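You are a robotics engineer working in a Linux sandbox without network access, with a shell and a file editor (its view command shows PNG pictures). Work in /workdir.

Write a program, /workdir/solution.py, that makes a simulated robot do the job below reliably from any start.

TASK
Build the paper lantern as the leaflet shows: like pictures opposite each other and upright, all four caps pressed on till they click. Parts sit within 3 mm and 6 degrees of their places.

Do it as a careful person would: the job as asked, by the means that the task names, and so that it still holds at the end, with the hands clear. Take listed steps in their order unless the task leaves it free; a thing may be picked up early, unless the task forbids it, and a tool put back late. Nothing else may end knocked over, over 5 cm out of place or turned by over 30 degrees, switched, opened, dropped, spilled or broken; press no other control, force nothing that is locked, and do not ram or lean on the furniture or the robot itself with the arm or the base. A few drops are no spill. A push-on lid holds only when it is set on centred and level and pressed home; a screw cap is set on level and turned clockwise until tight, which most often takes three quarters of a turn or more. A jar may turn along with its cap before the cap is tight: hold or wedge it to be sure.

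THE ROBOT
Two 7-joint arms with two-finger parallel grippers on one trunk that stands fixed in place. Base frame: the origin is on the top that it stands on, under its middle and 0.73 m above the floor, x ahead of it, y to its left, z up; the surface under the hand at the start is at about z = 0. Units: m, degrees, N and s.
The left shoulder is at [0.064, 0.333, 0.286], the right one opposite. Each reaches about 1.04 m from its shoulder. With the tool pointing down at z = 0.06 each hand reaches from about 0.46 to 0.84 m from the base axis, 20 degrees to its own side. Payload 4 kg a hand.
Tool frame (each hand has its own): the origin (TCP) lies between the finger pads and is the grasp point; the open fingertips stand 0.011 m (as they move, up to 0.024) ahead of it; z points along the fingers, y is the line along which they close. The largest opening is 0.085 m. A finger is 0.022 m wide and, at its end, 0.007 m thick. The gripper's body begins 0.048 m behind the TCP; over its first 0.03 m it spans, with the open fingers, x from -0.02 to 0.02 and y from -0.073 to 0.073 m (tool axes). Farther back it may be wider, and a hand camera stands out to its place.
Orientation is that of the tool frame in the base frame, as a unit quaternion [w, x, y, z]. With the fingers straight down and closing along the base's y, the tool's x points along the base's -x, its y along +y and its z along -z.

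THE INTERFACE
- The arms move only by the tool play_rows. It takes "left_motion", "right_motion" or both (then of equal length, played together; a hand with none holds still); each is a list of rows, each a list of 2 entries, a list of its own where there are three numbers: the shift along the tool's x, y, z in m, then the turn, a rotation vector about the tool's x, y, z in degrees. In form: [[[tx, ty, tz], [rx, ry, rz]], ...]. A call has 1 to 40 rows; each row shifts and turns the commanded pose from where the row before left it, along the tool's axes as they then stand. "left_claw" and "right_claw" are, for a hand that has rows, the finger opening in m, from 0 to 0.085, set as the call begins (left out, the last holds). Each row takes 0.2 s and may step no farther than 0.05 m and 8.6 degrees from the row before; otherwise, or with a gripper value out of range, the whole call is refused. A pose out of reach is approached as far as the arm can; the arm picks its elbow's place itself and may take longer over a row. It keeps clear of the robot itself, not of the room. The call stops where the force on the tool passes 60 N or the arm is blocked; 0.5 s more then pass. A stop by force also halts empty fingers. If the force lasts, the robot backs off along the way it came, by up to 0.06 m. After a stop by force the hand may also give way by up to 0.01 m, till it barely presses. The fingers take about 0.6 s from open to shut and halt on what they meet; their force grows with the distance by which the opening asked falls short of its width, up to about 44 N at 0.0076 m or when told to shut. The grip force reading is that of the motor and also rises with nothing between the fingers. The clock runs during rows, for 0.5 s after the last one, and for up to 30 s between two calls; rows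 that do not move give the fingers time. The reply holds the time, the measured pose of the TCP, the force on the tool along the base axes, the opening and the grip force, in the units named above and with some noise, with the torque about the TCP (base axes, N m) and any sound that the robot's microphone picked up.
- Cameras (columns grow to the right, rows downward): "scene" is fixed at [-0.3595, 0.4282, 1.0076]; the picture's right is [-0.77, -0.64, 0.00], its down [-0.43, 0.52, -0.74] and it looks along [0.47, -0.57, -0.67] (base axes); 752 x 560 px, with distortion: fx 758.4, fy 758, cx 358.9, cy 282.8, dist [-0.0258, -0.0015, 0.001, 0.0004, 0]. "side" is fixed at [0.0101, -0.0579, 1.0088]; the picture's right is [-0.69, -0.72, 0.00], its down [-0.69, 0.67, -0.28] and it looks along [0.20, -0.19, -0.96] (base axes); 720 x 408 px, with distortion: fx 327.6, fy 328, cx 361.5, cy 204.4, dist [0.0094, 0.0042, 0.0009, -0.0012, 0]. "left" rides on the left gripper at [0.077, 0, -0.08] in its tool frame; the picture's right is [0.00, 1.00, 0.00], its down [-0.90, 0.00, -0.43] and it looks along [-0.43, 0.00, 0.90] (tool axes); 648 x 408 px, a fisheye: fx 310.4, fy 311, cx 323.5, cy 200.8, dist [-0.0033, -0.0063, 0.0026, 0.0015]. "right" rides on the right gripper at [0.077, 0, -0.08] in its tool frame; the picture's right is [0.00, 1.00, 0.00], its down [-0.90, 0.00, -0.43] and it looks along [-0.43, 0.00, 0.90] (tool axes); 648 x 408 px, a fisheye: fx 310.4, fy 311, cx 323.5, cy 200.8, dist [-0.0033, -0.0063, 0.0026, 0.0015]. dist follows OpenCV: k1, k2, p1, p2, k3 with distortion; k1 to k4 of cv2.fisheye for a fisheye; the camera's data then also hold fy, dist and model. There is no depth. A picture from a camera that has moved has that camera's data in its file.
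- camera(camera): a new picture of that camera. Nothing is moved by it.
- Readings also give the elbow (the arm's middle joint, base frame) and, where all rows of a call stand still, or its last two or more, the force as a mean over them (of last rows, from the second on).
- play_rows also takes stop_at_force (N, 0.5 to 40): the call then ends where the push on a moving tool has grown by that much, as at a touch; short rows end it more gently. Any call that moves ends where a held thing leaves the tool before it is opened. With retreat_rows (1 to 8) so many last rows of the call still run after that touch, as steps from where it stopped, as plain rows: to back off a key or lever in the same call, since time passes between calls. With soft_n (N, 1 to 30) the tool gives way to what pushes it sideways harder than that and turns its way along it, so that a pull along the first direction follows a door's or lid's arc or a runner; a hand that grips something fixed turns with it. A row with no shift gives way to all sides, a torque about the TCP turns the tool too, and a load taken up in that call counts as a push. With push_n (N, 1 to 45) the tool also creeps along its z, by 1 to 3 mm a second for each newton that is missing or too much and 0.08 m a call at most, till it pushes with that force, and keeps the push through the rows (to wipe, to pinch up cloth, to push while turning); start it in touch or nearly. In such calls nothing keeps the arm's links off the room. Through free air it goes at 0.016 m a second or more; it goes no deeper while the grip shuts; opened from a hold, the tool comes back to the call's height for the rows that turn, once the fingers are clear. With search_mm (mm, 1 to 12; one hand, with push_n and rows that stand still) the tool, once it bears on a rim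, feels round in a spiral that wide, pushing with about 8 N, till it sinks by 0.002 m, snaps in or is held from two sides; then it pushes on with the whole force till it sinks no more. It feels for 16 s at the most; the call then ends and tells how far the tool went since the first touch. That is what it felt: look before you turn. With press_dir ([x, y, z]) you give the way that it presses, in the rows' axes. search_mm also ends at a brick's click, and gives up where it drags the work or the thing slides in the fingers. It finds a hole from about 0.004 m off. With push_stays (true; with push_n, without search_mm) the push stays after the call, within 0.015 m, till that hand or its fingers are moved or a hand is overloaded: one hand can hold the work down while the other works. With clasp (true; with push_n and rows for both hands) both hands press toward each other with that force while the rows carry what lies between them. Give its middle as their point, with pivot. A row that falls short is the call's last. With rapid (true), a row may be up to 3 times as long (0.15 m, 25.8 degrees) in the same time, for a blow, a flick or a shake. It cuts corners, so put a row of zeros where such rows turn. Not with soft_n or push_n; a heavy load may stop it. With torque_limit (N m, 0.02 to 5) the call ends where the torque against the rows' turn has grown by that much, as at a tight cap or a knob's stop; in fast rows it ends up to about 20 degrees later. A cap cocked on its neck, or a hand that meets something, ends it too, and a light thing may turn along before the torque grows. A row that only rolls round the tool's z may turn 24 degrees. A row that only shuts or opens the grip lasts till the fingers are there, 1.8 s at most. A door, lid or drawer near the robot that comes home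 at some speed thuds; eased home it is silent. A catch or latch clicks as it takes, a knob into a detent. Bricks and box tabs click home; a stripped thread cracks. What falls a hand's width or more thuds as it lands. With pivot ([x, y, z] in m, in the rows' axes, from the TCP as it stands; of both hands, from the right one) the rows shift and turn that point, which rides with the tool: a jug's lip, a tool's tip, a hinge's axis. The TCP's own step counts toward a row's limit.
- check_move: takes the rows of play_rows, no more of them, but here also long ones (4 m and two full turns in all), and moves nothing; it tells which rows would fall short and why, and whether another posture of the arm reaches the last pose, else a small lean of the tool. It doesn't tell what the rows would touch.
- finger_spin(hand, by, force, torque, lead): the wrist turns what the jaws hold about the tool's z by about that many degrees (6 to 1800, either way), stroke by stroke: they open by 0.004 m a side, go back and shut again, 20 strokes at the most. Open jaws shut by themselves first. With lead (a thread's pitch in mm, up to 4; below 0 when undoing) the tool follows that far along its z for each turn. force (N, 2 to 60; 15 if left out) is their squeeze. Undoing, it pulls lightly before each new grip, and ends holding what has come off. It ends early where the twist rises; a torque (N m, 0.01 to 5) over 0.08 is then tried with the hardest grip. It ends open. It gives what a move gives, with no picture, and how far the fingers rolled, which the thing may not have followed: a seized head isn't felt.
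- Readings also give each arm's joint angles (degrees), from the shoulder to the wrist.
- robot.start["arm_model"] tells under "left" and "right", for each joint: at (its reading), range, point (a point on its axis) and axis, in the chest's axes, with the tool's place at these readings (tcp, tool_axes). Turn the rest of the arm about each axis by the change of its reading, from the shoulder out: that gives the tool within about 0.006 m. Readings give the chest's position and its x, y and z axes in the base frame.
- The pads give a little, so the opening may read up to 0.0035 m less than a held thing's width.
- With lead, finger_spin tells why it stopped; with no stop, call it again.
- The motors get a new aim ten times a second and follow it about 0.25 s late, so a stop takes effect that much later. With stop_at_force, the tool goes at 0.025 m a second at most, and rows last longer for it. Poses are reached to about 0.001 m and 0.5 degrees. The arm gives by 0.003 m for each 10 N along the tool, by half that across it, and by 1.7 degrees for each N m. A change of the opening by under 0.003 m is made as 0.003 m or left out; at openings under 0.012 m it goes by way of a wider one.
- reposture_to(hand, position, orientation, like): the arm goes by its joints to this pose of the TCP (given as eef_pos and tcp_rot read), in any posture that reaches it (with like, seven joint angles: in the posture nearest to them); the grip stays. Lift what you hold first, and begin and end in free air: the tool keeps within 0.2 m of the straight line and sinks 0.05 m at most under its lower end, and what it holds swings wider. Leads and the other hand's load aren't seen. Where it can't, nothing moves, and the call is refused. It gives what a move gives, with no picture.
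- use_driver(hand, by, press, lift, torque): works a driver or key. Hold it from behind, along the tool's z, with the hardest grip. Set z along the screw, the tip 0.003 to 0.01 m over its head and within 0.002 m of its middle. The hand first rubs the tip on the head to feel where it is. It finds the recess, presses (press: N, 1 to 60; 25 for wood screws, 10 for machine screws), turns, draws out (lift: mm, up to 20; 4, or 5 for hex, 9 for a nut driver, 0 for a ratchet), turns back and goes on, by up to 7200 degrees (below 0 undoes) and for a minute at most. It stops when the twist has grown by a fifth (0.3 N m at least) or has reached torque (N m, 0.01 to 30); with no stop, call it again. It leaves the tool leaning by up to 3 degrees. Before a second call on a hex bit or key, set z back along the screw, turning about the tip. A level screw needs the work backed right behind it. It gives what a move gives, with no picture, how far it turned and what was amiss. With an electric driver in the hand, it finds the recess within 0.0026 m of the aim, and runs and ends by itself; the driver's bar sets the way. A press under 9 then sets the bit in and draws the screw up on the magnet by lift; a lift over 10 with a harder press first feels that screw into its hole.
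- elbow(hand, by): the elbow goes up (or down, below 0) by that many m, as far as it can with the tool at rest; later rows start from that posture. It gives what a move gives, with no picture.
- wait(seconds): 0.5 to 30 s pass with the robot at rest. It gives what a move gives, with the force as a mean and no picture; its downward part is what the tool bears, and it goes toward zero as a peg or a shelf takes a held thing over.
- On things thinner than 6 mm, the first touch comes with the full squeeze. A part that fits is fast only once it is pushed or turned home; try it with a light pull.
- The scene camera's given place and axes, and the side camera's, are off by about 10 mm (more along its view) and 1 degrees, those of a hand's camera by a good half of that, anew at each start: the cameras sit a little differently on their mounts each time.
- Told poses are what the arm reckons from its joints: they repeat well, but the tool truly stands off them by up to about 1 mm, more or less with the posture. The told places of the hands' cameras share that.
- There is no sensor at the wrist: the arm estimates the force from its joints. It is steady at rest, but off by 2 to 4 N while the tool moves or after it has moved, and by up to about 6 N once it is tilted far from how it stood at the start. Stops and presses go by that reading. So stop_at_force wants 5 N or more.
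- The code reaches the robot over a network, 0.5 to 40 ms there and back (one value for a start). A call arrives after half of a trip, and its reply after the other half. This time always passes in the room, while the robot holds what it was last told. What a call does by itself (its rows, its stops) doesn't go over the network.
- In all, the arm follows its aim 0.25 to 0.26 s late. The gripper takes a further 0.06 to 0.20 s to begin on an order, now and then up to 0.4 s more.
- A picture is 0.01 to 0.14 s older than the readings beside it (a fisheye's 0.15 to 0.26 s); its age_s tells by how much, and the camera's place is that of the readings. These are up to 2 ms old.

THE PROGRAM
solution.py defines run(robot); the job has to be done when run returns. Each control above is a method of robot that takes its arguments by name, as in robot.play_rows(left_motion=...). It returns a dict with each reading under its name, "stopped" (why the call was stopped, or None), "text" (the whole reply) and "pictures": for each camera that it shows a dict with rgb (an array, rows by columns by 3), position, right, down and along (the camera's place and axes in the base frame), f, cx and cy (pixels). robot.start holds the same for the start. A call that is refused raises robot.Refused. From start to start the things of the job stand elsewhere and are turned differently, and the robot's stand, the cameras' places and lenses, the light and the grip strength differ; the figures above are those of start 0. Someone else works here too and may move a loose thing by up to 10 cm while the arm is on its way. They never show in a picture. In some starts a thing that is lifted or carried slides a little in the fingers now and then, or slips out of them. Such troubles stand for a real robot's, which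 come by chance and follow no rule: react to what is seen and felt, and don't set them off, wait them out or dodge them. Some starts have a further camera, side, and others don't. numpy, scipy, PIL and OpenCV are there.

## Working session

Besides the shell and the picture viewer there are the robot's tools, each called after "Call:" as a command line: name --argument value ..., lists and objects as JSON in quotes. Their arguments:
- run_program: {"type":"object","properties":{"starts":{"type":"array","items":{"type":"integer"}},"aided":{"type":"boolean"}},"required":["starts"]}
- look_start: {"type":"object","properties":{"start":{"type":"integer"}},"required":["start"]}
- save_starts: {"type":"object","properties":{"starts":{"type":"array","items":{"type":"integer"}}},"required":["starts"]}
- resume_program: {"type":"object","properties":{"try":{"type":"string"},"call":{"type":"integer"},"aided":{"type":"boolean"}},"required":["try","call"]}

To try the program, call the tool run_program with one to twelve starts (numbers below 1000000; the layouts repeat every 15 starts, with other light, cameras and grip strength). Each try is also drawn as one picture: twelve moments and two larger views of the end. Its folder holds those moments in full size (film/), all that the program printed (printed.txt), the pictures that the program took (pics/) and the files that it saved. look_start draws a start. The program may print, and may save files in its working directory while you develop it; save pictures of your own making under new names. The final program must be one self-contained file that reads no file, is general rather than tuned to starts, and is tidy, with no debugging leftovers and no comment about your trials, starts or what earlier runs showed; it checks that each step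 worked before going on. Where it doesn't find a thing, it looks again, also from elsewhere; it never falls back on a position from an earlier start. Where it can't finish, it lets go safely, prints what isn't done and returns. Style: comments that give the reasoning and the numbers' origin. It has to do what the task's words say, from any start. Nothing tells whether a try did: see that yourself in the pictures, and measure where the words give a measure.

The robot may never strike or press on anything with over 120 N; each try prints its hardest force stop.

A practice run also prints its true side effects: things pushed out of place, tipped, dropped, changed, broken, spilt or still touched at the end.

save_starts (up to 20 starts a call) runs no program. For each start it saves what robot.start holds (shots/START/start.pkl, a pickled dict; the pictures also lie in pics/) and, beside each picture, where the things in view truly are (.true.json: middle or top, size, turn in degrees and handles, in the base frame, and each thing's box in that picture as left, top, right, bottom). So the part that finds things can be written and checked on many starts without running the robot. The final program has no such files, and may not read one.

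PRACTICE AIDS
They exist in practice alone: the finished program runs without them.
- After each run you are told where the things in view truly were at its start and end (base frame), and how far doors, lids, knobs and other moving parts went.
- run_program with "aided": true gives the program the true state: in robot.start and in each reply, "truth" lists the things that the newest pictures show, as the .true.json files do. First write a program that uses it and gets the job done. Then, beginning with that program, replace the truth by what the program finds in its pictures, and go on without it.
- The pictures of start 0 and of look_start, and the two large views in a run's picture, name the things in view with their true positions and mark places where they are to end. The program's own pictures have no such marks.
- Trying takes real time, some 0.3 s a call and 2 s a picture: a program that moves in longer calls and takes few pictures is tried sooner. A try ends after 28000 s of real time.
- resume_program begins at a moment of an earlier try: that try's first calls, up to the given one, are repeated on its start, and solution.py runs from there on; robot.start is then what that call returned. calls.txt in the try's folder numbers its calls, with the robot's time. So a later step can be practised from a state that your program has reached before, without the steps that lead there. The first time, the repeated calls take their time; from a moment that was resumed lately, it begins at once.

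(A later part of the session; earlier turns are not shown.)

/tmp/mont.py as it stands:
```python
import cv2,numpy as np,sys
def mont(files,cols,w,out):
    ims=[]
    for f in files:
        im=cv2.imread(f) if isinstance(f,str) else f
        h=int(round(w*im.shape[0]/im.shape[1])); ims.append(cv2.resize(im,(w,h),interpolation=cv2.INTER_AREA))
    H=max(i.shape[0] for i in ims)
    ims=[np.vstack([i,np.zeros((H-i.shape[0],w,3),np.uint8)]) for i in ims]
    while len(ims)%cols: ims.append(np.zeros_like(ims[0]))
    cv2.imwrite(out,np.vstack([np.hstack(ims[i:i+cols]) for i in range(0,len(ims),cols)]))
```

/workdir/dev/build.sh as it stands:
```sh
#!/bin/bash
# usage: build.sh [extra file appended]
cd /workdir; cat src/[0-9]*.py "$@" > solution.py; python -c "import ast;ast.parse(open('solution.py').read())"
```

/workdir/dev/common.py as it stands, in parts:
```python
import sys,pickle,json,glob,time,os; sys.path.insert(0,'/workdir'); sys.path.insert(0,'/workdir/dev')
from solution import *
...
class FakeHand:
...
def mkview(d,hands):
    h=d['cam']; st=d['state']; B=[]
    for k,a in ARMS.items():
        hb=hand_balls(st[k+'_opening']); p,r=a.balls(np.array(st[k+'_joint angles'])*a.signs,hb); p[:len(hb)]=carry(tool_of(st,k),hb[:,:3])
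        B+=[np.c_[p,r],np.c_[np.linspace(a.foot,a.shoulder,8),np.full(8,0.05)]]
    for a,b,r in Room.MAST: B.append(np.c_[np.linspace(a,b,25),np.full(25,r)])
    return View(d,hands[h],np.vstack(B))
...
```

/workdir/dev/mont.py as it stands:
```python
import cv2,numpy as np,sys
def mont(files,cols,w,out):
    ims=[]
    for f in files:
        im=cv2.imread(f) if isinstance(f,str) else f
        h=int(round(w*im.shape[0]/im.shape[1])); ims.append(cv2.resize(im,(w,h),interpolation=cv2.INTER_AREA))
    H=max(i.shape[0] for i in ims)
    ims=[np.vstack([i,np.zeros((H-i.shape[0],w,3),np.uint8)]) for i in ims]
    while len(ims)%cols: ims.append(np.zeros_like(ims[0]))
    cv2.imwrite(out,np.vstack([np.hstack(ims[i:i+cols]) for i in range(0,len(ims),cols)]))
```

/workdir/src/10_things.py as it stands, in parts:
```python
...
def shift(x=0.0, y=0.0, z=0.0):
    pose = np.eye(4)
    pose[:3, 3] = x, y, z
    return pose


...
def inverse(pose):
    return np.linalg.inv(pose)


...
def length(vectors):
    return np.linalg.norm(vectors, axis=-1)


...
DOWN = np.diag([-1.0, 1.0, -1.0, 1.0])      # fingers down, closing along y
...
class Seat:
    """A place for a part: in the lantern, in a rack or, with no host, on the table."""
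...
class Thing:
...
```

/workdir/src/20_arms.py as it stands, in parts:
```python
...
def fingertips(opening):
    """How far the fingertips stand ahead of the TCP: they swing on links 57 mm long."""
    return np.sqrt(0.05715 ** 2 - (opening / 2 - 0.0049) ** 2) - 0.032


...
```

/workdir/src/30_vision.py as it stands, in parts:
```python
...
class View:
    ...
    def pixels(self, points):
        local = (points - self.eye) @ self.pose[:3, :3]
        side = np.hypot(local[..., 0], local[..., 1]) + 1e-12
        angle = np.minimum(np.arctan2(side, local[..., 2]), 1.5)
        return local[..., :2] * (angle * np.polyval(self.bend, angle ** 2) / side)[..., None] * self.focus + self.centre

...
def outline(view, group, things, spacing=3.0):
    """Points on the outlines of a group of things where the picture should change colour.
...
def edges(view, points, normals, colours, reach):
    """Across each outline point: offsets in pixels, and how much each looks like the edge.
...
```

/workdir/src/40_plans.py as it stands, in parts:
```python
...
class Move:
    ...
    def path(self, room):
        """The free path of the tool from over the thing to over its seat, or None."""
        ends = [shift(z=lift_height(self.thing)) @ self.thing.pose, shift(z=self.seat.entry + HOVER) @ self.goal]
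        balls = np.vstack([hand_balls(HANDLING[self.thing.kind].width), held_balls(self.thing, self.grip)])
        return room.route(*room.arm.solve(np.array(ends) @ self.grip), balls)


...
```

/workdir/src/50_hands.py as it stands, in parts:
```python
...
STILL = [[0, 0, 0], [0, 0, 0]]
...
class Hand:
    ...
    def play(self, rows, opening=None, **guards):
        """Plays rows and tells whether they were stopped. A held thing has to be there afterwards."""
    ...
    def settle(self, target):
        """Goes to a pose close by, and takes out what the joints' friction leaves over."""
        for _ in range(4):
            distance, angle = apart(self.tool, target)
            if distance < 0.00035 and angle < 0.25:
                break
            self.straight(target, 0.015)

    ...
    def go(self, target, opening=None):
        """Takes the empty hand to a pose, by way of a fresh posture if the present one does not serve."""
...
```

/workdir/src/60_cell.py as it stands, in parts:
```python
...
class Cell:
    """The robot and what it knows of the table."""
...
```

```bash
cd /workdir && cut -c1-170 runs/015_start3/printed.txt | grep -v '^ *$' | head -130
```

```text
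  mount left [ 2.804  2.187 -3.496] [-0.673  0.029 -0.642]
  mount right [ 2.028 -6.45   0.811] [ 0.29  -0.21  -0.478]
MOVE [128] t=197 right candle [ 0.62  -0.166  0.   ] cost 1 lean 0/0 cpu 0.2
    [132] fetch candle(1) 0.91/88 by [ 0.3 -0.1  0. ] [ 0.   0.  -0.2] err [-0.3 -1.1  0. ] 0.3 t0 
    [142] look_at_held candle(1) 0.91/74 by [ 1.5  0.1 -1. ] [ 0.1 -0.6  0. ] err [-1.1 -2.3 -1.1] 0.3 t0 
    [146] look_at_held candle(1) 0.85/74 by [ 0.3 -0.1 -0.1] [-0. -0. -0.] err [ 0.3 -2.  -1. ] 0.4 t0 
    [146] look_at_held base(1) 0.98/353 by [-0.  -0.1  0. ] [0. 0. 0.] err [-0.6 -0.7  0.1] -0.4 t0 
  [151] play_rows stopped in row 5 (right hand): the force on the tool changed [] [0.4671, 0.0157, 0.0621] F [-0.8, -1.2, 0.0] 0.0396 31.9
    [155] let_go base(2) 0.97/408 by [-0. -0. -0.] [ 0.  0. -0.] err [-0.7 -0.7  0.1] -0.5 t0 
    [155] let_go candle(1) 0.79/61 by [ 0. -0.  0.] [0. 0. 0.] err [ 0.3 -1.7 -0. ] -0.5 t0 
MOVE [155] t=222 left post [0.37 0.21 0.01] cost 4 lean 0/0 cpu 0.7
    [162] fetch post rack(5) 0.94/344 by [ 0.2 -0.2  0. ] [ 0.   0.  -0.1] 
    [162] fetch post(1) 0.92/59 by [0.2 0.1 0. ] [-0.  -0.  -0.1] err [-0.2 -0.3 -0.5] -0.0 t0 
    [176] look_at_held post(1) 0.92/50 by [-0.3  0.1 -0. ] [ 0.1  0.3 -0. ] err [ 0.  -1.2 -0.2] -0.0 t0 
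    [180] look_at_held post(1) 0.90/103 by [0.2 0.2 0.7] [ 0.1 -0.4 -0. ] err [-0.3 -0.7  1.3] 0.4 t1 
    [180] look_at_held base(2) 0.92/278 by [-0.1  0.2  0. ] [0. 0. 0.] err [-0.7 -0.6  0.1] -0.5 t0 
    [189] let_go base(3) 0.95/334 by [-0.2  0.   0. ] [0.  0.  0.1] err [-0.9 -0.5  0.1] -0.4 t0 
    [189] let_go post(1) 0.94/82 by [0. 0. 0.] [0. 0. 0.] err [-1.1 -0.3 -0.5] 0.6 t0 
MOVE [189] t=262 left post [0.37 0.16 0.01] cost 3 lean 0/0 cpu 0.6
    [193] fetch post rack(4) 0.83/355 by [-0.2  0.1  0. ] [0.  0.  0.1] 
    [193] fetch post(1) 0.90/81 by [ 0.   0.3 -0. ] [-0.1 -0.1  1.2] err [-0.7 -0.2 -0.5] -0.7 t0 
    [207] look_at_held post(1) 0.92/98 by [-0.4  0.2  0.2] [ 0.2 -0.  -0. ] err [-0.7 -0.2  0. ] -0.7 t0 
    [211] look_at_held post(1) 0.90/89 by [-0.7 -0.2  1. ] [-0.  -0.3  0.1] err [0.6 0.  0.8] -0.3 t0 
    [211] look_at_held base(3) 0.82/294 by [ 0.1 -0.3  0. ] [ 0.   0.  -0.1] err [-0.8 -0.9  0.1] -0.5 t0 
    [220] let_go base(4) 0.84/389 by [0.  0.3 0. ] [0. 0. 0.] err [-0.8 -0.6  0.1] -0.5 t0 
    [220] let_go post(1) 0.82/82 by [0. 0. 0.] [0. 0. 0.] err [ 0.5 -0.5 -0.5] -0.5 t0 
MOVE [220] t=294 left post [0.37 0.31 0.01] cost 2 lean 0/0 cpu 0.7
    [224] fetch post rack(3) 0.93/240 by [-0.2 -0.3  0. ] [ 0.   0.  -0.1] 
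    [224] fetch post(1) 0.86/71 by [-0.2 -0.  -0. ] [-0.1  0.   0.1] err [-0.6  0.2 -0.5] -0.3 t0 
    [238] look_at_held post(1) 0.76/68 by [-0.6 -0.2  0.5] [-0.1  0.2  0.1] err [-0.6 -1.  -0.2] -0.3 t0 
    [242] look_at_held post(1) 0.95/79 by [-0.9 -0.4  1. ] [ 0.1 -0.7  0.1] err [-1.  -1.5  1.3] -0.0 t1 
    [242] look_at_held base(4) 0.68/214 by [ 0.3 -0.  -0. ] [0.  0.  0.1] err [-0.5 -0.6  0.1] -0.4 t0 
    [251] let_go base(5) 0.78/396 by [ 0.1 -0.1  0. ] [ 0.   0.  -0.1] err [-0.4 -0.7  0.1] -0.5 t0 
    [251] let_go post(1) 0.84/81 by [0. 0. 0.] [0. 0. 0.] err [-0.7 -0.8 -0.5] -0.5 t0 
MOVE [251] t=329 left post [0.369 0.26  0.01 ] cost 1 lean 0/0 cpu 0.2
    [258] fetch post rack(2) 0.92/240 by [0.2 0.1 0. ] [0. 0. 0.] 
    [258] fetch post(1) 0.86/81 by [ 0. -0.  0.] [-0.1  0.1  0.3] err [-0.5  0.1 -0.5] -0.6 t0 
    [272] look_at_held post(1) 0.84/93 by [-0.  -0.2  0.6] [-0.2  0.4  0. ] err [-0.8 -0.6  0.7] -0.6 t0 
    [276] look_at_held post(1) 1.00/74 by [-0.5  0.   0.4] [-0.1 -0.3  0. ] err [-0.2 -0.7  1.3] -0.4 t1 
    [276] look_at_held base(5) 0.69/320 by [-0.3  0.2 -0. ] [0.  0.  0.1] err [-0.7 -0.5  0.1] -0.4 t0 
    [285] let_go base(6) 0.81/472 by [-0.1  0.   0. ] [ 0.   0.  -0.1] err [-0.8 -0.5  0.1] -0.5 t0 
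    [285] let_go post(1) 0.87/82 by [0. 0. 0.] [0. 0. 0.] err [-0.7 -0.8 -0.5] -0.5 t0 
MOVE [285] t=364 right panel [ 0.504 -0.32   0.006] cost 2 lean 0/0 cpu 0.3
    [292] fetch panel rack(5) 0.75/509 by [-0.1 -0.1  0. ] [ 0.   0.  -0.4] err [-1.1 -0.1 -0. ] -0.2 t0 
    [292] fetch panel(1) 0.66/131 by [-0.1 -0.2 -0. ] [ 0.   0.  -0.4] err [-2.1  0.9 -0. ] -0.5 t2 toadstool
    [306] look_at_held panel(1) 0.71/79 by [-0.2  0.3  0.1] [ 0.9 -0.2 -0.6] err [-1.  -1.  -0.5] -0.1 t0 toadstool
    [310] look_at_held panel(1) 0.98/53 by [-1.2 -0.   1.3] [-0.1  1.1  0.1] err [0.3 1.5 1. ] -0.3 t0 toadstool
    [310] look_at_held base(6) 0.96/379 by [0.3 0.2 0. ] [ 0.  0. -0.] err [-0.6 -0.3  0.1] -0.5 t0 
    [319] let_go base(7) 0.88/598 by [-0.  -0.4  0. ] [0. 0. 0.] err [-0.6 -0.6  0.1] -0.5 t0 
    [319] let_go panel(1) 0.50/36 by [0. 0. 0.] [0. 0. 0.] err [ 0.6  0.2 -0. ] -0.5 t0 toadstool
MOVE [319] t=407 left panel [ 0.392 -0.248  0.006] cost 2 lean 1/0 cpu 0.4
    [326] fetch panel rack(4) 0.79/458 by [-1.3  1.1  0. ] [ 0.   0.  -0.2] err [-0.3  0.1 -0. ] 0.6 t0 
    [326] fetch panel(1) 0.51/130 by [-0.6 -0.  -0. ] [ 0.  -0.  -0.2] err [-1.2 -0.9 -0. ] 0.3 t2 toadstool
    [340] look_at_held panel(1) 0.71/78 by [ 0.   0.2 -1.4] [ 0.2  0.2 -0.2] err [-0.9 -0.5 -1.5] -0.1 t1 toadstool
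    [344] look_at_held panel(1) 0.98/49 by [-0.4  0.1 -0.6] [0.2 0.6 0. ] err [ 0.6  0.4 -2.1] -0.4 t0 toadstool
    [344] look_at_held base(7) 0.90/334 by [-0.1 -0.1  0. ] [ 0.  0. -0.] err [-0.7 -0.7  0.1] -0.5 t0 
    [353] let_go base(8) 0.87/536 by [-0.1  0.3  0. ] [ 0.  0. -0.] err [-0.8 -0.5  0.1] -0.5 t0 
    [353] let_go panel(1) 0.52/44 by [0. 0. 0.] [0. 0. 0.] err [ 0.  -1.3 -0. ] -0.5 t0 toadstool
MOVE [353] t=451 right panel [ 0.429 -0.271  0.006] cost 4 lean 1/0 cpu 0.9
    [360] fetch panel rack(3) 0.62/414 by [-0.5  0.9  0. ] [ 0.   0.  -0.4] err [-0.8 -0.  -0. ] 0.2 t0 
    [360] fetch panel(1) 0.67/132 by [ 0.  -0.3  0. ] [-0.5 -0.   0.6] err [-0.7  0.6 -0. ] 0.7 t2 fir
    [374] look_at_held panel(1) 1.00/81 by [-1.3 -0.   3.2] [-0.4 -0.2  0.1] err [-1.1 -0.1  3.4] -0.2 t1 fir
    [378] look_at_held panel(1) 1.00/54 by [-0.9  0.2  0.2] [-0.1  0.5 -0.5] err [ 1.4 -1.   2.9] 0.1 t0 fir
    [378] look_at_held base(8) 0.84/408 by [-0.5  0.3  0. ] [0.  0.  0.5] err [-1.3 -0.2  0.1] -0.1 t0 
  [383] play_rows stopped in row 29 (right hand): the force on the tool change [] [0.4878, 0.0704, 0.1503] F [0.9, -0.5, 1.0] 0.0053 29.3
    [387] let_go base(9) 0.80/595 by [-0.1 -0.4 -0. ] [ 0.   0.  -0.1] err [-1.4 -0.6  0.1] -0.2 t0 
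    [387] let_go panel(1) 0.95/38 by [0. 0. 0.] [0. 0. 0.] err [-0.5 -0.3 -0. ] -0.2 t0 fir
MOVE [387] t=497 right panel [ 0.465 -0.295  0.006] cost 4 lean 0/0 cpu 0.1
    [391] fetch panel rack(2) 0.87/357 by [-1.2  0.7  0. ] [0.  0.  0.3] err [-0.1 -0.4 -0. ] 0.5 t0 
    [391] fetch panel(1) 0.79/131 by [ 0.  0. -0.] [-0.2 -0.   0.1] err [-1.7  1.4 -0. ] -0.7 t2 fir
    [403] look_at_held panel(1) 0.55/80 by [-0.5  0.2  0.6] [-0.3  0.4 -0.5] err [ 0.6 -0.3  1. ] -1.2 t0 fir
    [407] look_at_held panel(1) 1.00/41 by [-1.6  0.  -0. ] [ 0.1  0.3 -0.1] err [ 1.4 -0.9  0.2] -0.4 t0 fir
    [407] look_at_held base(9) 0.86/422 by [ 0.2  0.7 -0. ] [ 0.   0.  -0.3] err [-1.1  0.1  0.1] -0.5 t0 
    [414] let_go base(10) 0.73/582 by [-0.2 -0.3  0. ] [ 0.   0.  -0.2] err [-1.3 -0.2  0.1] -0.7 t0 
    [414] let_go panel(1) 0.50/36 by [0. 0. 0.] [0. 0. 0.] err [-0.6 -1.3 -0. ] -0.7 t0 fir
MOVE [414] t=528 left crown [ 0.51  0.35 -0.  ] cost 2 lean 0/0 cpu 1.0
    [421] fetch crown(1) 0.94/450 by [-0.  -0.8  0. ] [ 0.  0. -0.] err [ 0.3 -0.5  0.1] -0.0 t0 
    [435] look_at_held crown(1) 0.83/434 by [ 0.4 -0.2  0.6] [ 0.2 -0.1 -0. ] err [-0.5 -0.5  0.8] -0.1 t0 
    [439] look_at_held crown(1) 0.76/421 by [-0.2 -0.2 -0.5] [-0.3  0.1 -0. ] err [-0.8 -0.1 -0.3] 0.4 t0 
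    [439] look_at_held base(10) 0.44/109 by [-0.1  0.5 -0. ] [0.  0.  0.2] err [-1.4  0.3  0.1] -0.5 t0 
    [448] let_go base(11) 0.66/508 by [-0.5 -0.6  0. ] [0.  0.  0.2] err [-1.9 -0.3  0.1] -0.3 t0 
    [448] let_go crown(1) 0.81/328 by [0. 0. 0.] [0. 0. 0.] err [-0.9 -0.3  0.1] -0.3 t0 
MOVE [448] t=568 left cap [ 0.639  0.172 -0.   ] cost 1 lean 0/0 cpu 1.5
    [452] fetch cap(1) 0.87/45 by [-0.9 -1.   0. ] [ 0.   0.  -0.4] err [-0.5 -0.7  0. ] -0.2 t0 
    [466] look_at_held cap(1) 0.73/26 by [0.1 0.1 0.9] [0. 0. 0.] err [-1.7 -0.   0.3] -0.2 t0 
    [470] look_at_held cap(1) 0.56/16 by [-0.2  0.   0.2] [0.  0.1 0. ] err [-1.4 -0.   0.4] -0.1 t1 
    [470] look_at_held base(11) 0.69/572 by [ 0.1 -0.6  0. ] [ 0.   0.  -0.1] err [-1.8 -0.8  0.1] -0.4 t0 
    [479] let_go base(12) 0.78/577 by [0.5 0.2 0. ] [ 0.   0.  -0.2] err [-1.3 -0.6  0.1] -0.6 t0 
    [479] let_go cap(1) 0.00/0 by [0. 0. 0.] [0. 0. 0.] err [-0.2 -0.2 -2. ] 0.4 t0 
MOVE [479] t=600 right cap [ 0.636  0.055 -0.   ] cost 0 lean 0/0 cpu 1.6
    [486] fetch cap(1) 0.96/47 by [-1.  -0.2  0. ] [0. 0. 0.] err [-0.9 -0.3  0. ] -0.3 t0 
    [500] look_at_held cap(1) 1.00/26 by [-0.7  0.1  1.7] [ 0.1  0.2 -0. ] err [-0.2 -0.9  1.3] -0.3 t0 
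    [504] look_at_held cap(1) 1.00/4 by [-0.2  0.  -0.6] [0. 0. 0.] err [ 0.1 -0.4  0.7] 0.3 t0 
    [504] look_at_held base(12) 0.77/458 by [-0.5  0.   0. ] [0.  0.  0.2] err [-1.8 -0.6  0.1] -0.4 t0 
    [513] let_go base(13) 0.75/515 by [0.3 0.5 0. ] [ 0.   0.  -0.3] err [-1.5 -0.1  0.1] -0.7 t0 
    [513] let_go cap(1) 0.00/0 by [0. 0. 0.] [0. 0. 0.] err [-1.1 -0.3 -2. ] 0.3 t0 
MOVE [513] t=643 right cap [ 0.618 -0.009  0.   ] cost 0 lean 0/0 cpu 1.4
    [517] fetch cap(1) 0.94/48 by [-0.3  0.1  0. ] [ 0.   0.  -0.5] err [-0.1 -0.1  0. ] -0.1 t0 
    [531] look_at_held cap(1) 0.96/25 by [-0.5  0.1  1.7] [0.  0.1 0. ] err [ 0.2 -0.2  1.1] -0.1 t0 
    [535] look_at_held cap(1) 1.00/18 by [-0.6  0.   0.6] [0.  0.1 0. ] err [-0.4  0.9  2.2] 0.0 t0 
    [535] look_at_held base(13) 0.58/655 by [ 1.  -0.1 -0. ] [ 0.   0.  -0.2] err [-0.5 -0.3  0.1] -0.8 t0 
  [541] play_rows  ['heard: snap'] [0.4975, -0.0591, 0.1951] F [1.4, -1.7, -0.4] 0.0356 0.0
    [544] let_go base(14) 0.66/623 by [-0.3  0.2  0. ] [ 0.  0. -0.] err [-0.8 -0.1  0.1] -0.8 t0 
    [544] let_go cap(1) 0.44/9 by [0. 0. 0.] [0. 0. 0.] err [-1.2 -0.6 -2. ] 0.2 t0 
MOVE [544] t=678 left cap [ 0.409 -0.13  -0.   ] cost 0 lean 0/0 cpu 0.6
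    [551] fetch cap(1) 0.76/46 by [0.6 0.2 0. ] [ 0.   0.  -0.1] err [ 0.5 -0.5  0. ] 0.1 t0 
    [565] look_at_held cap(1) 0.96/24 by [-0.5 -0.1  1.7] [-0.1  0.2  0. ] err [-0.  -0.2  1. ] 0.1 t1 
    [569] look_at_held cap(1) 0.47/17 by [-0.1 -0.  -0.7] [-0.  0. -0.] err [-0.7  0.8  0.8] 0.3 t1 
    [569] look_at_held base(14) 0.75/351 by [-0.1 -0.6 -0. ] [0.  0.  0.2] err [-0.9 -0.7  0.1] -0.6 t0 
  [574] play_rows  ['heard: snap'] [0.3911, -0.016, 0.1947] F [1.3, 0.3, 13.9] 0.0216 31.2
    [578] let_go base(15) 0.76/387 by [ 0.2 -0.2  0. ] [0.  0.  0.1] err [-0.6 -0.8  0.1] -0.5 t0 
    [578] let_go cap(1) 1.00/2 by [0. 0. 0.] [0. 0. 0.] err [ 0.   0.1 -0. ] 0.5 t0 
END battery candle [0.467, 0.017, 0.052] -87.0 0
END grooved post [0.544, 0.046, 0.097] 155.0 0
END grooved post [0.437, 0.092, 0.097] -114.0 0
END grooved post [0.498, -0.06, 0.097] 66.0 0
END grooved post [0.391, -0.015, 0.097] -23.0 0
END toadstool panel [0.52, -0.007, 0.091] 67.0 0
END fir panel [0.445, -0.037, 0.091] 157.0 0
END toadstool panel [0.414, 0.039, 0.091] 66.0 0
END fir panel [0.49, 0.069, 0.091] 157.0 0
END crown frame [0.467, 0.016, 0.163] 66.0 0
END post cap [0.437, 0.092, 0.182] 27.0 0
END post cap [0.498, -0.06, 0.182] 118.0 0
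END post cap [0.391, -0.015, 0.18] -157.0 0
END post cap [0.544, 0.046, 0.182] 172.0 0
real time 395 s, cpu 67 s
```

View /workdir/runs/015_start3/film.png

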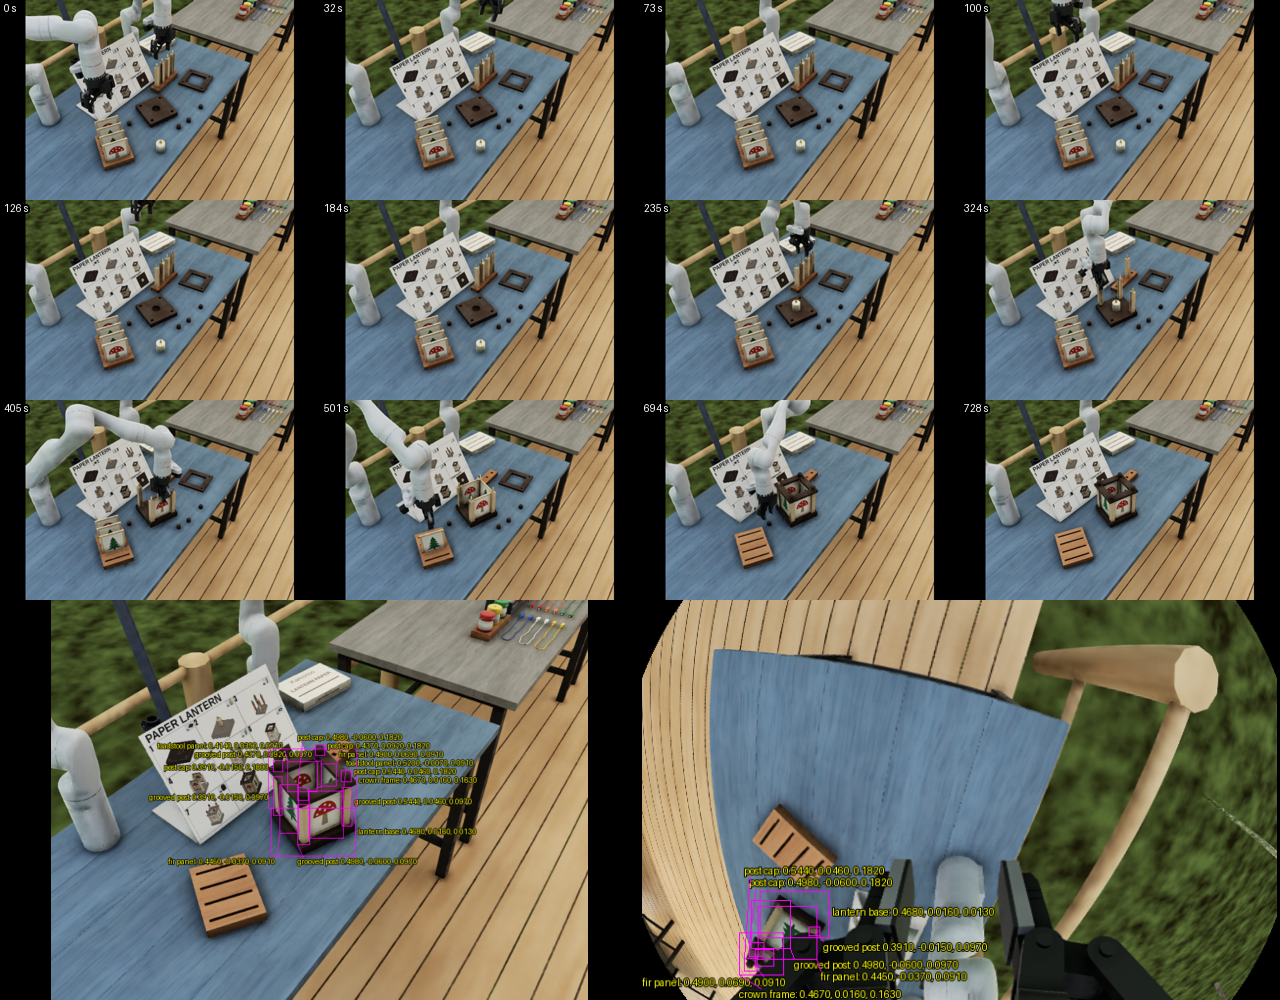

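```bash
cd /workdir && tail -22 runs/015_start3/calls.txt | cut -c1-150; grep -n "snap\|stopped" runs/015_start11/printed.txt | cut -c1-170
cat > /tmp/exp.py <<'E'
def run(robot):
    cell = Cell(robot)
    T = robot.camera(camera='scene')['truth']
    caps = [x['centre'] for x in T if x['name'] == 'post cap']
    def show(tag, r, c):
        x = min([x for x in r['truth'] if x['name'] == 'post cap'] or [None], key=lambda x: 0 if x is None else length(np.array(x['centre']) - c))
        print(tag, r['left_eef_pos'], r['left_contact_force'], [l for l in r['text'].split('\n') if l.startswith('heard')], (r['stopped'] or '')[:20], x and (x['centre'], x['tilt']))
    hand = cell.hands[0]
    for c in caps:
        top = shift(c[0], c[1], 0.191 + fingertips(0)) @ DOWN
        hand.go(shift(z=0.04) @ top, 0)
        hand.settle(shift(z=0.008) @ top)
        print('CAP', c)
        for i in range(9):
            hand.play([[[0, 0, 0.002], [0, 0, 0]], STILL, STILL]); show(' step', cell.readings, c)
        hand.play([[[0, 0, -0.02], [0, 0, 0]]] * 2); show(' up', robot.camera(camera='scene') | cell.readings, c)
    print([(x['centre'], x['tilt']) for x in robot.camera(camera='scene')['truth'] if x['name'] == 'post cap'])
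    print(' ' * 3000)
E
dev/build.sh /tmp/exp.py
```

```text
561 703.1 s play_rows
562 704.8 s play_rows
563 705.7 s play_rows
564 706.4 s play_rows
565 706.5 s camera
566 706.9 s check_move
567 710.9 s play_rows
568 711.6 s play_rows
569 711.6 s camera
570 712.6 s play_rows
571 713.3 s play_rows
572 714.0 s play_rows
573 714.7 s play_rows
574 716.4 s play_rows
575 717.9 s play_rows
576 719.0 s play_rows
577 719.8 s play_rows
578 719.8 s camera
579 720.0 s check_move
580 722.0 s play_rows
581 728.3 s reposture_to
582 728.3 s camera
24:  [208] play_rows stopped in row 6 (right hand): the force on the tool changed [] [0.3819, -0.3667, 0.1494] F [-0.4, -2.3, 1.5] 0.0199 40.5
49:  [307] play_rows stopped in row 29 (right hand): the force on the tool change [] [0.4277, -0.3311, 0.1506] F [0.6, -0.1, 2.1] 0.0051 38.5
66:  [367] play_rows stopped in row 29 (right hand): the force on the tool change [] [0.4396, -0.2528, 0.1495] F [-0.5, -0.8, 2.2] 0.0051 38.7
89:  [457] play_rows  ['heard: snap'] [0.3856, -0.3723, 0.1976] F [-0.8, -2.8, 18.0] 0.0217 40.7
97:  [485] play_rows  ['heard: snap'] [0.4746, -0.2964, 0.1958] F [-1.0, -1.1, 16.4] 0.0207 41.3
112:  [546] play_rows  ['heard: snap'] [0.4061, -0.2043, 0.1939] F [-0.7, -0.4, 16.4] 0.0213 40.6
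```

Call:
resume_program --try "015_start3" --call 581 --aided true

```text
start 3: the program ran to its end; ended at 803 s after 73 calls; force stops 0; side effects: none; picture: runs/016_start3/film.png
truly, at the start (base frame, m): lantern base middle [0.468, 0.016, 0.013], turned 157.0 degrees; battery candle middle [0.621, -0.165, 0.036], turned -122.0 degrees; grooved post middle [0.37, 0.16, 0.095], turned 90.0 degrees; grooved post middle [0.37, 0.21, 0.095], turned -180.0 degrees; grooved post middle [0.37, 0.26, 0.095], turned 90.0 degrees; grooved post middle [0.37, 0.31, 0.095], turned 0.0 degrees; toadstool panel middle [0.506, -0.322, 0.071], turned 57.0 degrees; fir panel middle [0.468, -0.297, 0.071], turned 57.0 degrees; toadstool panel middle [0.393, -0.249, 0.071], turned 57.0 degrees; fir panel middle [0.431, -0.273, 0.071], turned 57.0 degrees; crown frame middle [0.51, 0.35, 0.006], turned 96.0 degrees; post cap middle [0.639, 0.172, 0.011], turned 50.0 degrees; post cap middle [0.618, -0.009, 0.011], turned 107.0 degrees; post cap middle [0.409, -0.129, 0.011], turned -164.0 degrees; post cap middle [0.636, 0.055, 0.011], turned 165.0 degrees; panel rack middle [0.451, -0.286, 0.014], turned 57.0 degrees
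truly, at the end (base frame, m): lantern base middle [0.468, 0.016, 0.013], turned 157.0 degrees; battery candle middle [0.467, 0.017, 0.052], turned -87.0 degrees; grooved post middle [0.544, 0.046, 0.097], turned 155.0 degrees; grooved post middle [0.437, 0.092, 0.097], turned -114.0 degrees; grooved post middle [0.498, -0.06, 0.097], turned 66.0 degrees; grooved post middle [0.391, -0.015, 0.097], turned -23.0 degrees; toadstool panel middle [0.52, -0.007, 0.091], turned 67.0 degrees; fir panel middle [0.445, -0.037, 0.091], turned 157.0 degrees; toadstool panel middle [0.414, 0.039, 0.091], turned 66.0 degrees; fir panel middle [0.491, 0.068, 0.091], turned 157.0 degrees; crown frame middle [0.467, 0.016, 0.163], turned 66.0 degrees; post cap middle [0.437, 0.092, 0.18], turned 27.0 degrees; post cap middle [0.498, -0.06, 0.182], turned 117.0 degrees; post cap middle [0.391, -0.015, 0.18], turned -157.0 degrees; post cap middle [0.544, 0.046, 0.182], turned 172.0 degrees; post rack middle [0.37, 0.235, 0.012], turned 90.0 degrees
```

```bash
cd /workdir && cut -c1-150 runs/016_start3/printed.txt | grep -v '^ *$'; grep -n "END post cap\|MOVE.*cap" runs/015_start11/printed.txt | cut -c1-150
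```

```text
CAP [0.437, 0.092, 0.182]
 step [0.4372, 0.0922, 0.2223] [0.4, 1.1, 0.5] []  ([0.437, 0.092, 0.182], 0)
 step [0.4372, 0.0922, 0.2207] [0.4, 1.2, 0.5] []  ([0.437, 0.092, 0.182], 0)
 step [0.4373, 0.0921, 0.2183] [0.2, 1.1, 0.4] []  ([0.437, 0.092, 0.182], 0)
 step [0.4375, 0.0919, 0.2166] [1.2, 0.4, 1.5] []  ([0.437, 0.092, 0.182], 0)
 step [0.4376, 0.0916, 0.2164] [1.2, 0.7, 4.8] []  ([0.437, 0.091, 0.181], 0)
 step [0.4379, 0.0913, 0.2164] [1.0, 1.0, 8.3] []  ([0.438, 0.091, 0.181], 1)
 step [0.438, 0.0911, 0.2162] [0.9, 1.1, 12.0] []  ([0.438, 0.091, 0.181], 1)
 step [0.4381, 0.0906, 0.2153] [0.9, 1.4, 14.4] ['heard: snap']  ([0.438, 0.091, 0.18], 1)
 step [0.438, 0.0909, 0.2152] [1.1, 1.4, 17.8] []  ([0.438, 0.091, 0.18], 1)
 up [0.4368, 0.0924, 0.247] [1.4, 0.4, 1.6] []  ([0.437, 0.092, 0.18], 0)
CAP [0.498, -0.06, 0.182]
 step [0.4983, -0.0603, 0.2222] [0.7, 0.0, 0.5] []  ([0.498, -0.06, 0.182], 0)
 step [0.4982, -0.0601, 0.2202] [0.8, -0.3, 0.5] []  ([0.498, -0.06, 0.182], 0)
 step [0.4983, -0.06, 0.2182] [1.2, 0.0, 0.7] []  ([0.498, -0.06, 0.182], 0)
 step [0.4984, -0.0602, 0.2165] [1.4, 0.1, 1.6] []  ([0.498, -0.06, 0.182], 0)
 step [0.4986, -0.0605, 0.2164] [1.3, 0.1, 4.2] []  ([0.498, -0.06, 0.182], 0)
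 step [0.4989, -0.0606, 0.2164] [1.1, 0.1, 7.4] []  ([0.498, -0.06, 0.181], 0)
 step [0.4992, -0.0607, 0.2164] [0.9, 0.2, 10.1] []  ([0.499, -0.06, 0.181], 0)
 step [0.5, -0.0611, 0.2162] [0.8, 0.0, 12.6] []  ([0.499, -0.061, 0.181], 1)
 step [0.4995, -0.0612, 0.2162] [1.1, 0.1, 15.5] []  ([0.499, -0.061, 0.181], 0)
 up [0.499, -0.0598, 0.2458] [1.8, -2.0, 0.0] []  ([0.498, -0.06, 0.182], 0)
CAP [0.391, -0.015, 0.18]
 step [0.3909, -0.0149, 0.2222] [1.4, 0.4, 2.0] []  ([0.391, -0.015, 0.18], 0)
 step [0.3909, -0.0148, 0.22] [0.7, 0.4, 2.0] []  ([0.391, -0.015, 0.18], 0)
 step [0.3909, -0.0148, 0.2181] [0.7, 0.2, 1.3] []  ([0.391, -0.015, 0.18], 0)
 step [0.391, -0.0148, 0.2159] [0.6, -0.5, 1.2] []  ([0.391, -0.015, 0.18], 0)
 step [0.3914, -0.015, 0.2151] [0.5, -0.3, 3.8] []  ([0.391, -0.015, 0.18], 0)
 step [0.3917, -0.0153, 0.215] [0.3, -0.1, 6.7] []  ([0.391, -0.015, 0.18], 0)
 step [0.3917, -0.0153, 0.215] [0.0, 0.0, 9.9] []  ([0.391, -0.015, 0.18], 0)
 step [0.3919, -0.0155, 0.2149] [0.1, 0.1, 13.3] []  ([0.392, -0.015, 0.18], 0)
 step [0.3919, -0.016, 0.2149] [0.0, 0.5, 16.4] []  ([0.392, -0.016, 0.18], 1)
 up [0.3908, -0.0147, 0.2459] [0.5, -0.4, 1.6] []  ([0.391, -0.015, 0.18], 0)
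CAP [0.544, 0.046, 0.182]
 step [0.544, 0.0461, 0.2226] [2.1, 0.4, 0.1] []  ([0.544, 0.046, 0.182], 0)
 step [0.5439, 0.0461, 0.2206] [2.7, 0.4, -0.4] []  ([0.544, 0.046, 0.182], 0)
 step [0.5442, 0.0462, 0.2187] [2.2, 0.2, -0.5] []  ([0.544, 0.046, 0.182], 0)
 step [0.544, 0.0462, 0.2166] [2.5, -0.2, 0.1] []  ([0.544, 0.046, 0.182], 0)
 step [0.5442, 0.0461, 0.2164] [2.5, 0.0, 2.7] []  ([0.544, 0.046, 0.181], 0)
 step [0.5451, 0.0458, 0.2164] [2.2, 0.2, 5.9] []  ([0.544, 0.046, 0.181], 0)
 step [0.5447, 0.0457, 0.2162] [2.3, 0.2, 8.7] []  ([0.544, 0.046, 0.181], 0)
 step [0.5451, 0.0453, 0.2162] [1.7, 0.7, 11.7] []  ([0.544, 0.046, 0.181], 0)
 step [0.546, 0.0453, 0.2159] [1.3, 0.5, 14.4] []  ([0.545, 0.046, 0.181], 1)
 up [0.544, 0.0456, 0.2462] [2.6, 0.9, 1.2] []  ([0.544, 0.046, 0.182], 0)
[([0.437, 0.092, 0.18], 0), ([0.498, -0.06, 0.182], 0), ([0.391, -0.015, 0.18], 0), ([0.544, 0.046, 0.182], 0)]
84:MOVE [433] t=564 right cap [ 0.323 -0.404  0.   ] cost 61 lean 30/30 cpu 2.4
92:MOVE [461] t=597 right cap [ 0.535 -0.126 -0.   ] cost 1 lean 0/0 cpu 1.3
100:MOVE [489] t=626 left cap [ 0.428 -0.059  0.   ] cost 1 lean 0/0 cpu 1.0
107:MOVE [519] t=662 right cap [ 0.642 -0.182  0.   ] cost 0 lean 0/0 cpu 0.2
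125:END post cap [0.382, -0.367, 0.18] 25.0 0
126:END post cap [0.405, -0.205, 0.18] -52.0 0
127:END post cap [0.312, -0.274, 0.182] -120.0 0
128:END post cap [0.474, -0.297, 0.18] 106.0 0
```

```bash
cd /workdir && cat >> dev/common.py <<'E'
def load(run):
    d=pickle.load(open(f'/workdir/runs/{run}/shots.pkl','rb'))
    for s in d['shots']: s['run']=run
    return {s['n']:s for s in d['shots'] if s['cam'] in('left','right')}
def shot(s):
    H={k:FakeHand() for k in('left','right')}
    for k,m in zip(H,s['mounts']): H[k].mount=m.copy(); H[k].doubt=0.003
    d=dict(s); d['rgb']=cv2.imread(f"/workdir/runs/{s['run']}/{s['file']}")[:,:,::-1].copy()
    T=[]
    for k,p,pic,host in s['things']: t=Thing(k,p.copy()); t.picture=pic; T.append(t)
    for t,x in zip(T,s['things']):
        if x[3] is not None: t.seat=Seat(T[x[3]],inverse(T[x[3]].pose)@t.pose,0.014)
    return mkview(d,H),T
def dots(view,group,things,im,scale=2):
    p,n,c=outline(view,group,things)
    if len(p):
        off,st=edges(view,p,n,c,3); met=((st>0.2)&(np.abs(off)<1.3)).any(1)
        for uv,m in zip(view.pixels(p),met): cv2.circle(im,tuple(np.int32((uv+.5)*scale-.5).tolist()),1,(0,255,0) if m else (0,0,255),-1)
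    return im
E
cat > /tmp/v1.py <<'E'
import sys; sys.path.insert(0,'/workdir/dev')
from common import *
S=load(sys.argv[1]); ims=[]
for n in map(int,sys.argv[2:]):
    v,T=shot(S[n]); im=cv2.resize(v.rgb,None,fx=2,fy=2,interpolation=cv2.INTER_CUBIC)[:,:,::-1].copy()
    im=dots(v,T,T,im)[60:760,330:970]; cv2.putText(im,str(n),(5,25),0,0.8,(0,255,255),2); ims.append(im)
while len(ims)%3: ims.append(ims[0]*0)
cv2.imwrite('/tmp/v.png',np.vstack([np.hstack(ims[i:i+3]) for i in range(0,len(ims),3)]))
E
OPENBLAS_NUM_THREADS=1 python /tmp/v1.py 015_start3 242 374 378 387 439 535
```

```text
[ WARN:0@0.980] global loadsave.cpp:275 findDecoder imread_('/workdir/runs/015_start3/pics/374_right.png'): can't open/read file: check file path/integrity
Traceback (most recent call last):
  File "/tmp/v1.py", line 5, in <module>
    v,T=shot(S[n]); im=cv2.resize(v.rgb,None,fx=2,fy=2,interpolation=cv2.INTER_CUBIC)[:,:,::-1].copy()
        ~~~~^^^^^^
  File "/workdir/dev/common.py", line 79, in shot
    d=dict(s); d['rgb']=cv2.imread(f"/workdir/runs/{s['run']}/{s['file']}")[:,:,::-1].copy()
                        ~~~~~~~~~~~~~~~~~~~~~~~~~~~~~~~~~~~~~~~~~~~~~~~~~~~^^^^^^^^^^
TypeError: 'NoneType' object is not subscriptable
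```

View /tmp/v.png

```text
The path /tmp/v.png does not exist. Please provide a valid path.
```

```bash
cd /workdir && ls runs/015_start3/pics | tr '\n' ' ' | cut -c1-1500; echo; ls runs/015_start3; du -sh runs; df -h /workdir | tail -1
```

```text
000_left.json 000_left.png 000_right.json 000_right.png 000_scene.json 000_scene.png 000_side.json 000_side.png 013_left.json 013_left.png 019_left.json 019_left.png 023_left.json 023_left.png 028_left.json 028_left.png 035_right.json 035_right.png 041_right.json 041_right.png 045_right.json 045_right.png 050_right.json 050_right.png 056_right.json 056_right.png 060_right.json 060_right.png 065_right.json 065_right.png 069_right.json 069_right.png 074_right.json 074_right.png 082_right.json 082_right.png 092_left.json 092_left.png 100_left.json 100_left.png 105_left.json 105_left.png 109_left.json 109_left.png 114_left.json 114_left.png 122_left.json 122_left.png 127_left.json 127_left.png 131_left.json 131_left.png 136_left.json 136_left.png 144_right.json 144_right.png 148_right.json 148_right.png 153_right.json 153_right.png 157_right.json 157_right.png 168_right.json 168_right.png 172_right.json 172_right.png 182_right.json 182_right.png 190_left.json 190_left.png 205_left.json 205_left.png 209_left.json 209_left.png 219_left.json 219_left.png 223_left.json 223_left.png 238_left.json 238_left.png 242_left.json 242_left.png 252_left.json 252_left.png 256_left.json 256_left.png 271_left.json 271_left.png 275_left.json 275_left.png 285_left.json 285_left.png 292_left.json 292_left.png 307_left.json 307_left.png 311_left.json 311_left.png 321_left.json 321_left.png 328_right.json 328_right.png 343_right.json 343_right.png 347_right.json 347_right.png 357_right.json 357_right.

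calls.txt
film
film.png
pics
printed.txt
shots.pkl
solution.py
470M	runs
/dev/vda        252G  2.1G   80G   3% /
```

```bash
cd /workdir && python - <<'E'
s=open('dev/common.py').read()
s=s.replace("    for s in d['shots']: s['run']=run\n","""    F=sorted([f for f in os.listdir(f'/workdir/runs/{run}/pics') if f.endswith('.png') and not f.startswith('000')],key=lambda f:int(f.split('_')[0]))
    F=F[len(F)-len(d['shots'])-(1 if F[-1].endswith('scene.png') and d['shots'][-1]['cam']!='scene' else 0):]
    for s,f in zip(d['shots'],F): s['run']=run; s['file']='pics/'+f; assert s['cam'] in f,(s['n'],f)
""")
open('dev/common.py','w').write(s)
E
OPENBLAS_NUM_THREADS=1 python /tmp/v1.py 015_start3 242 374 378 387 439 535
```

```text
(no output)
```

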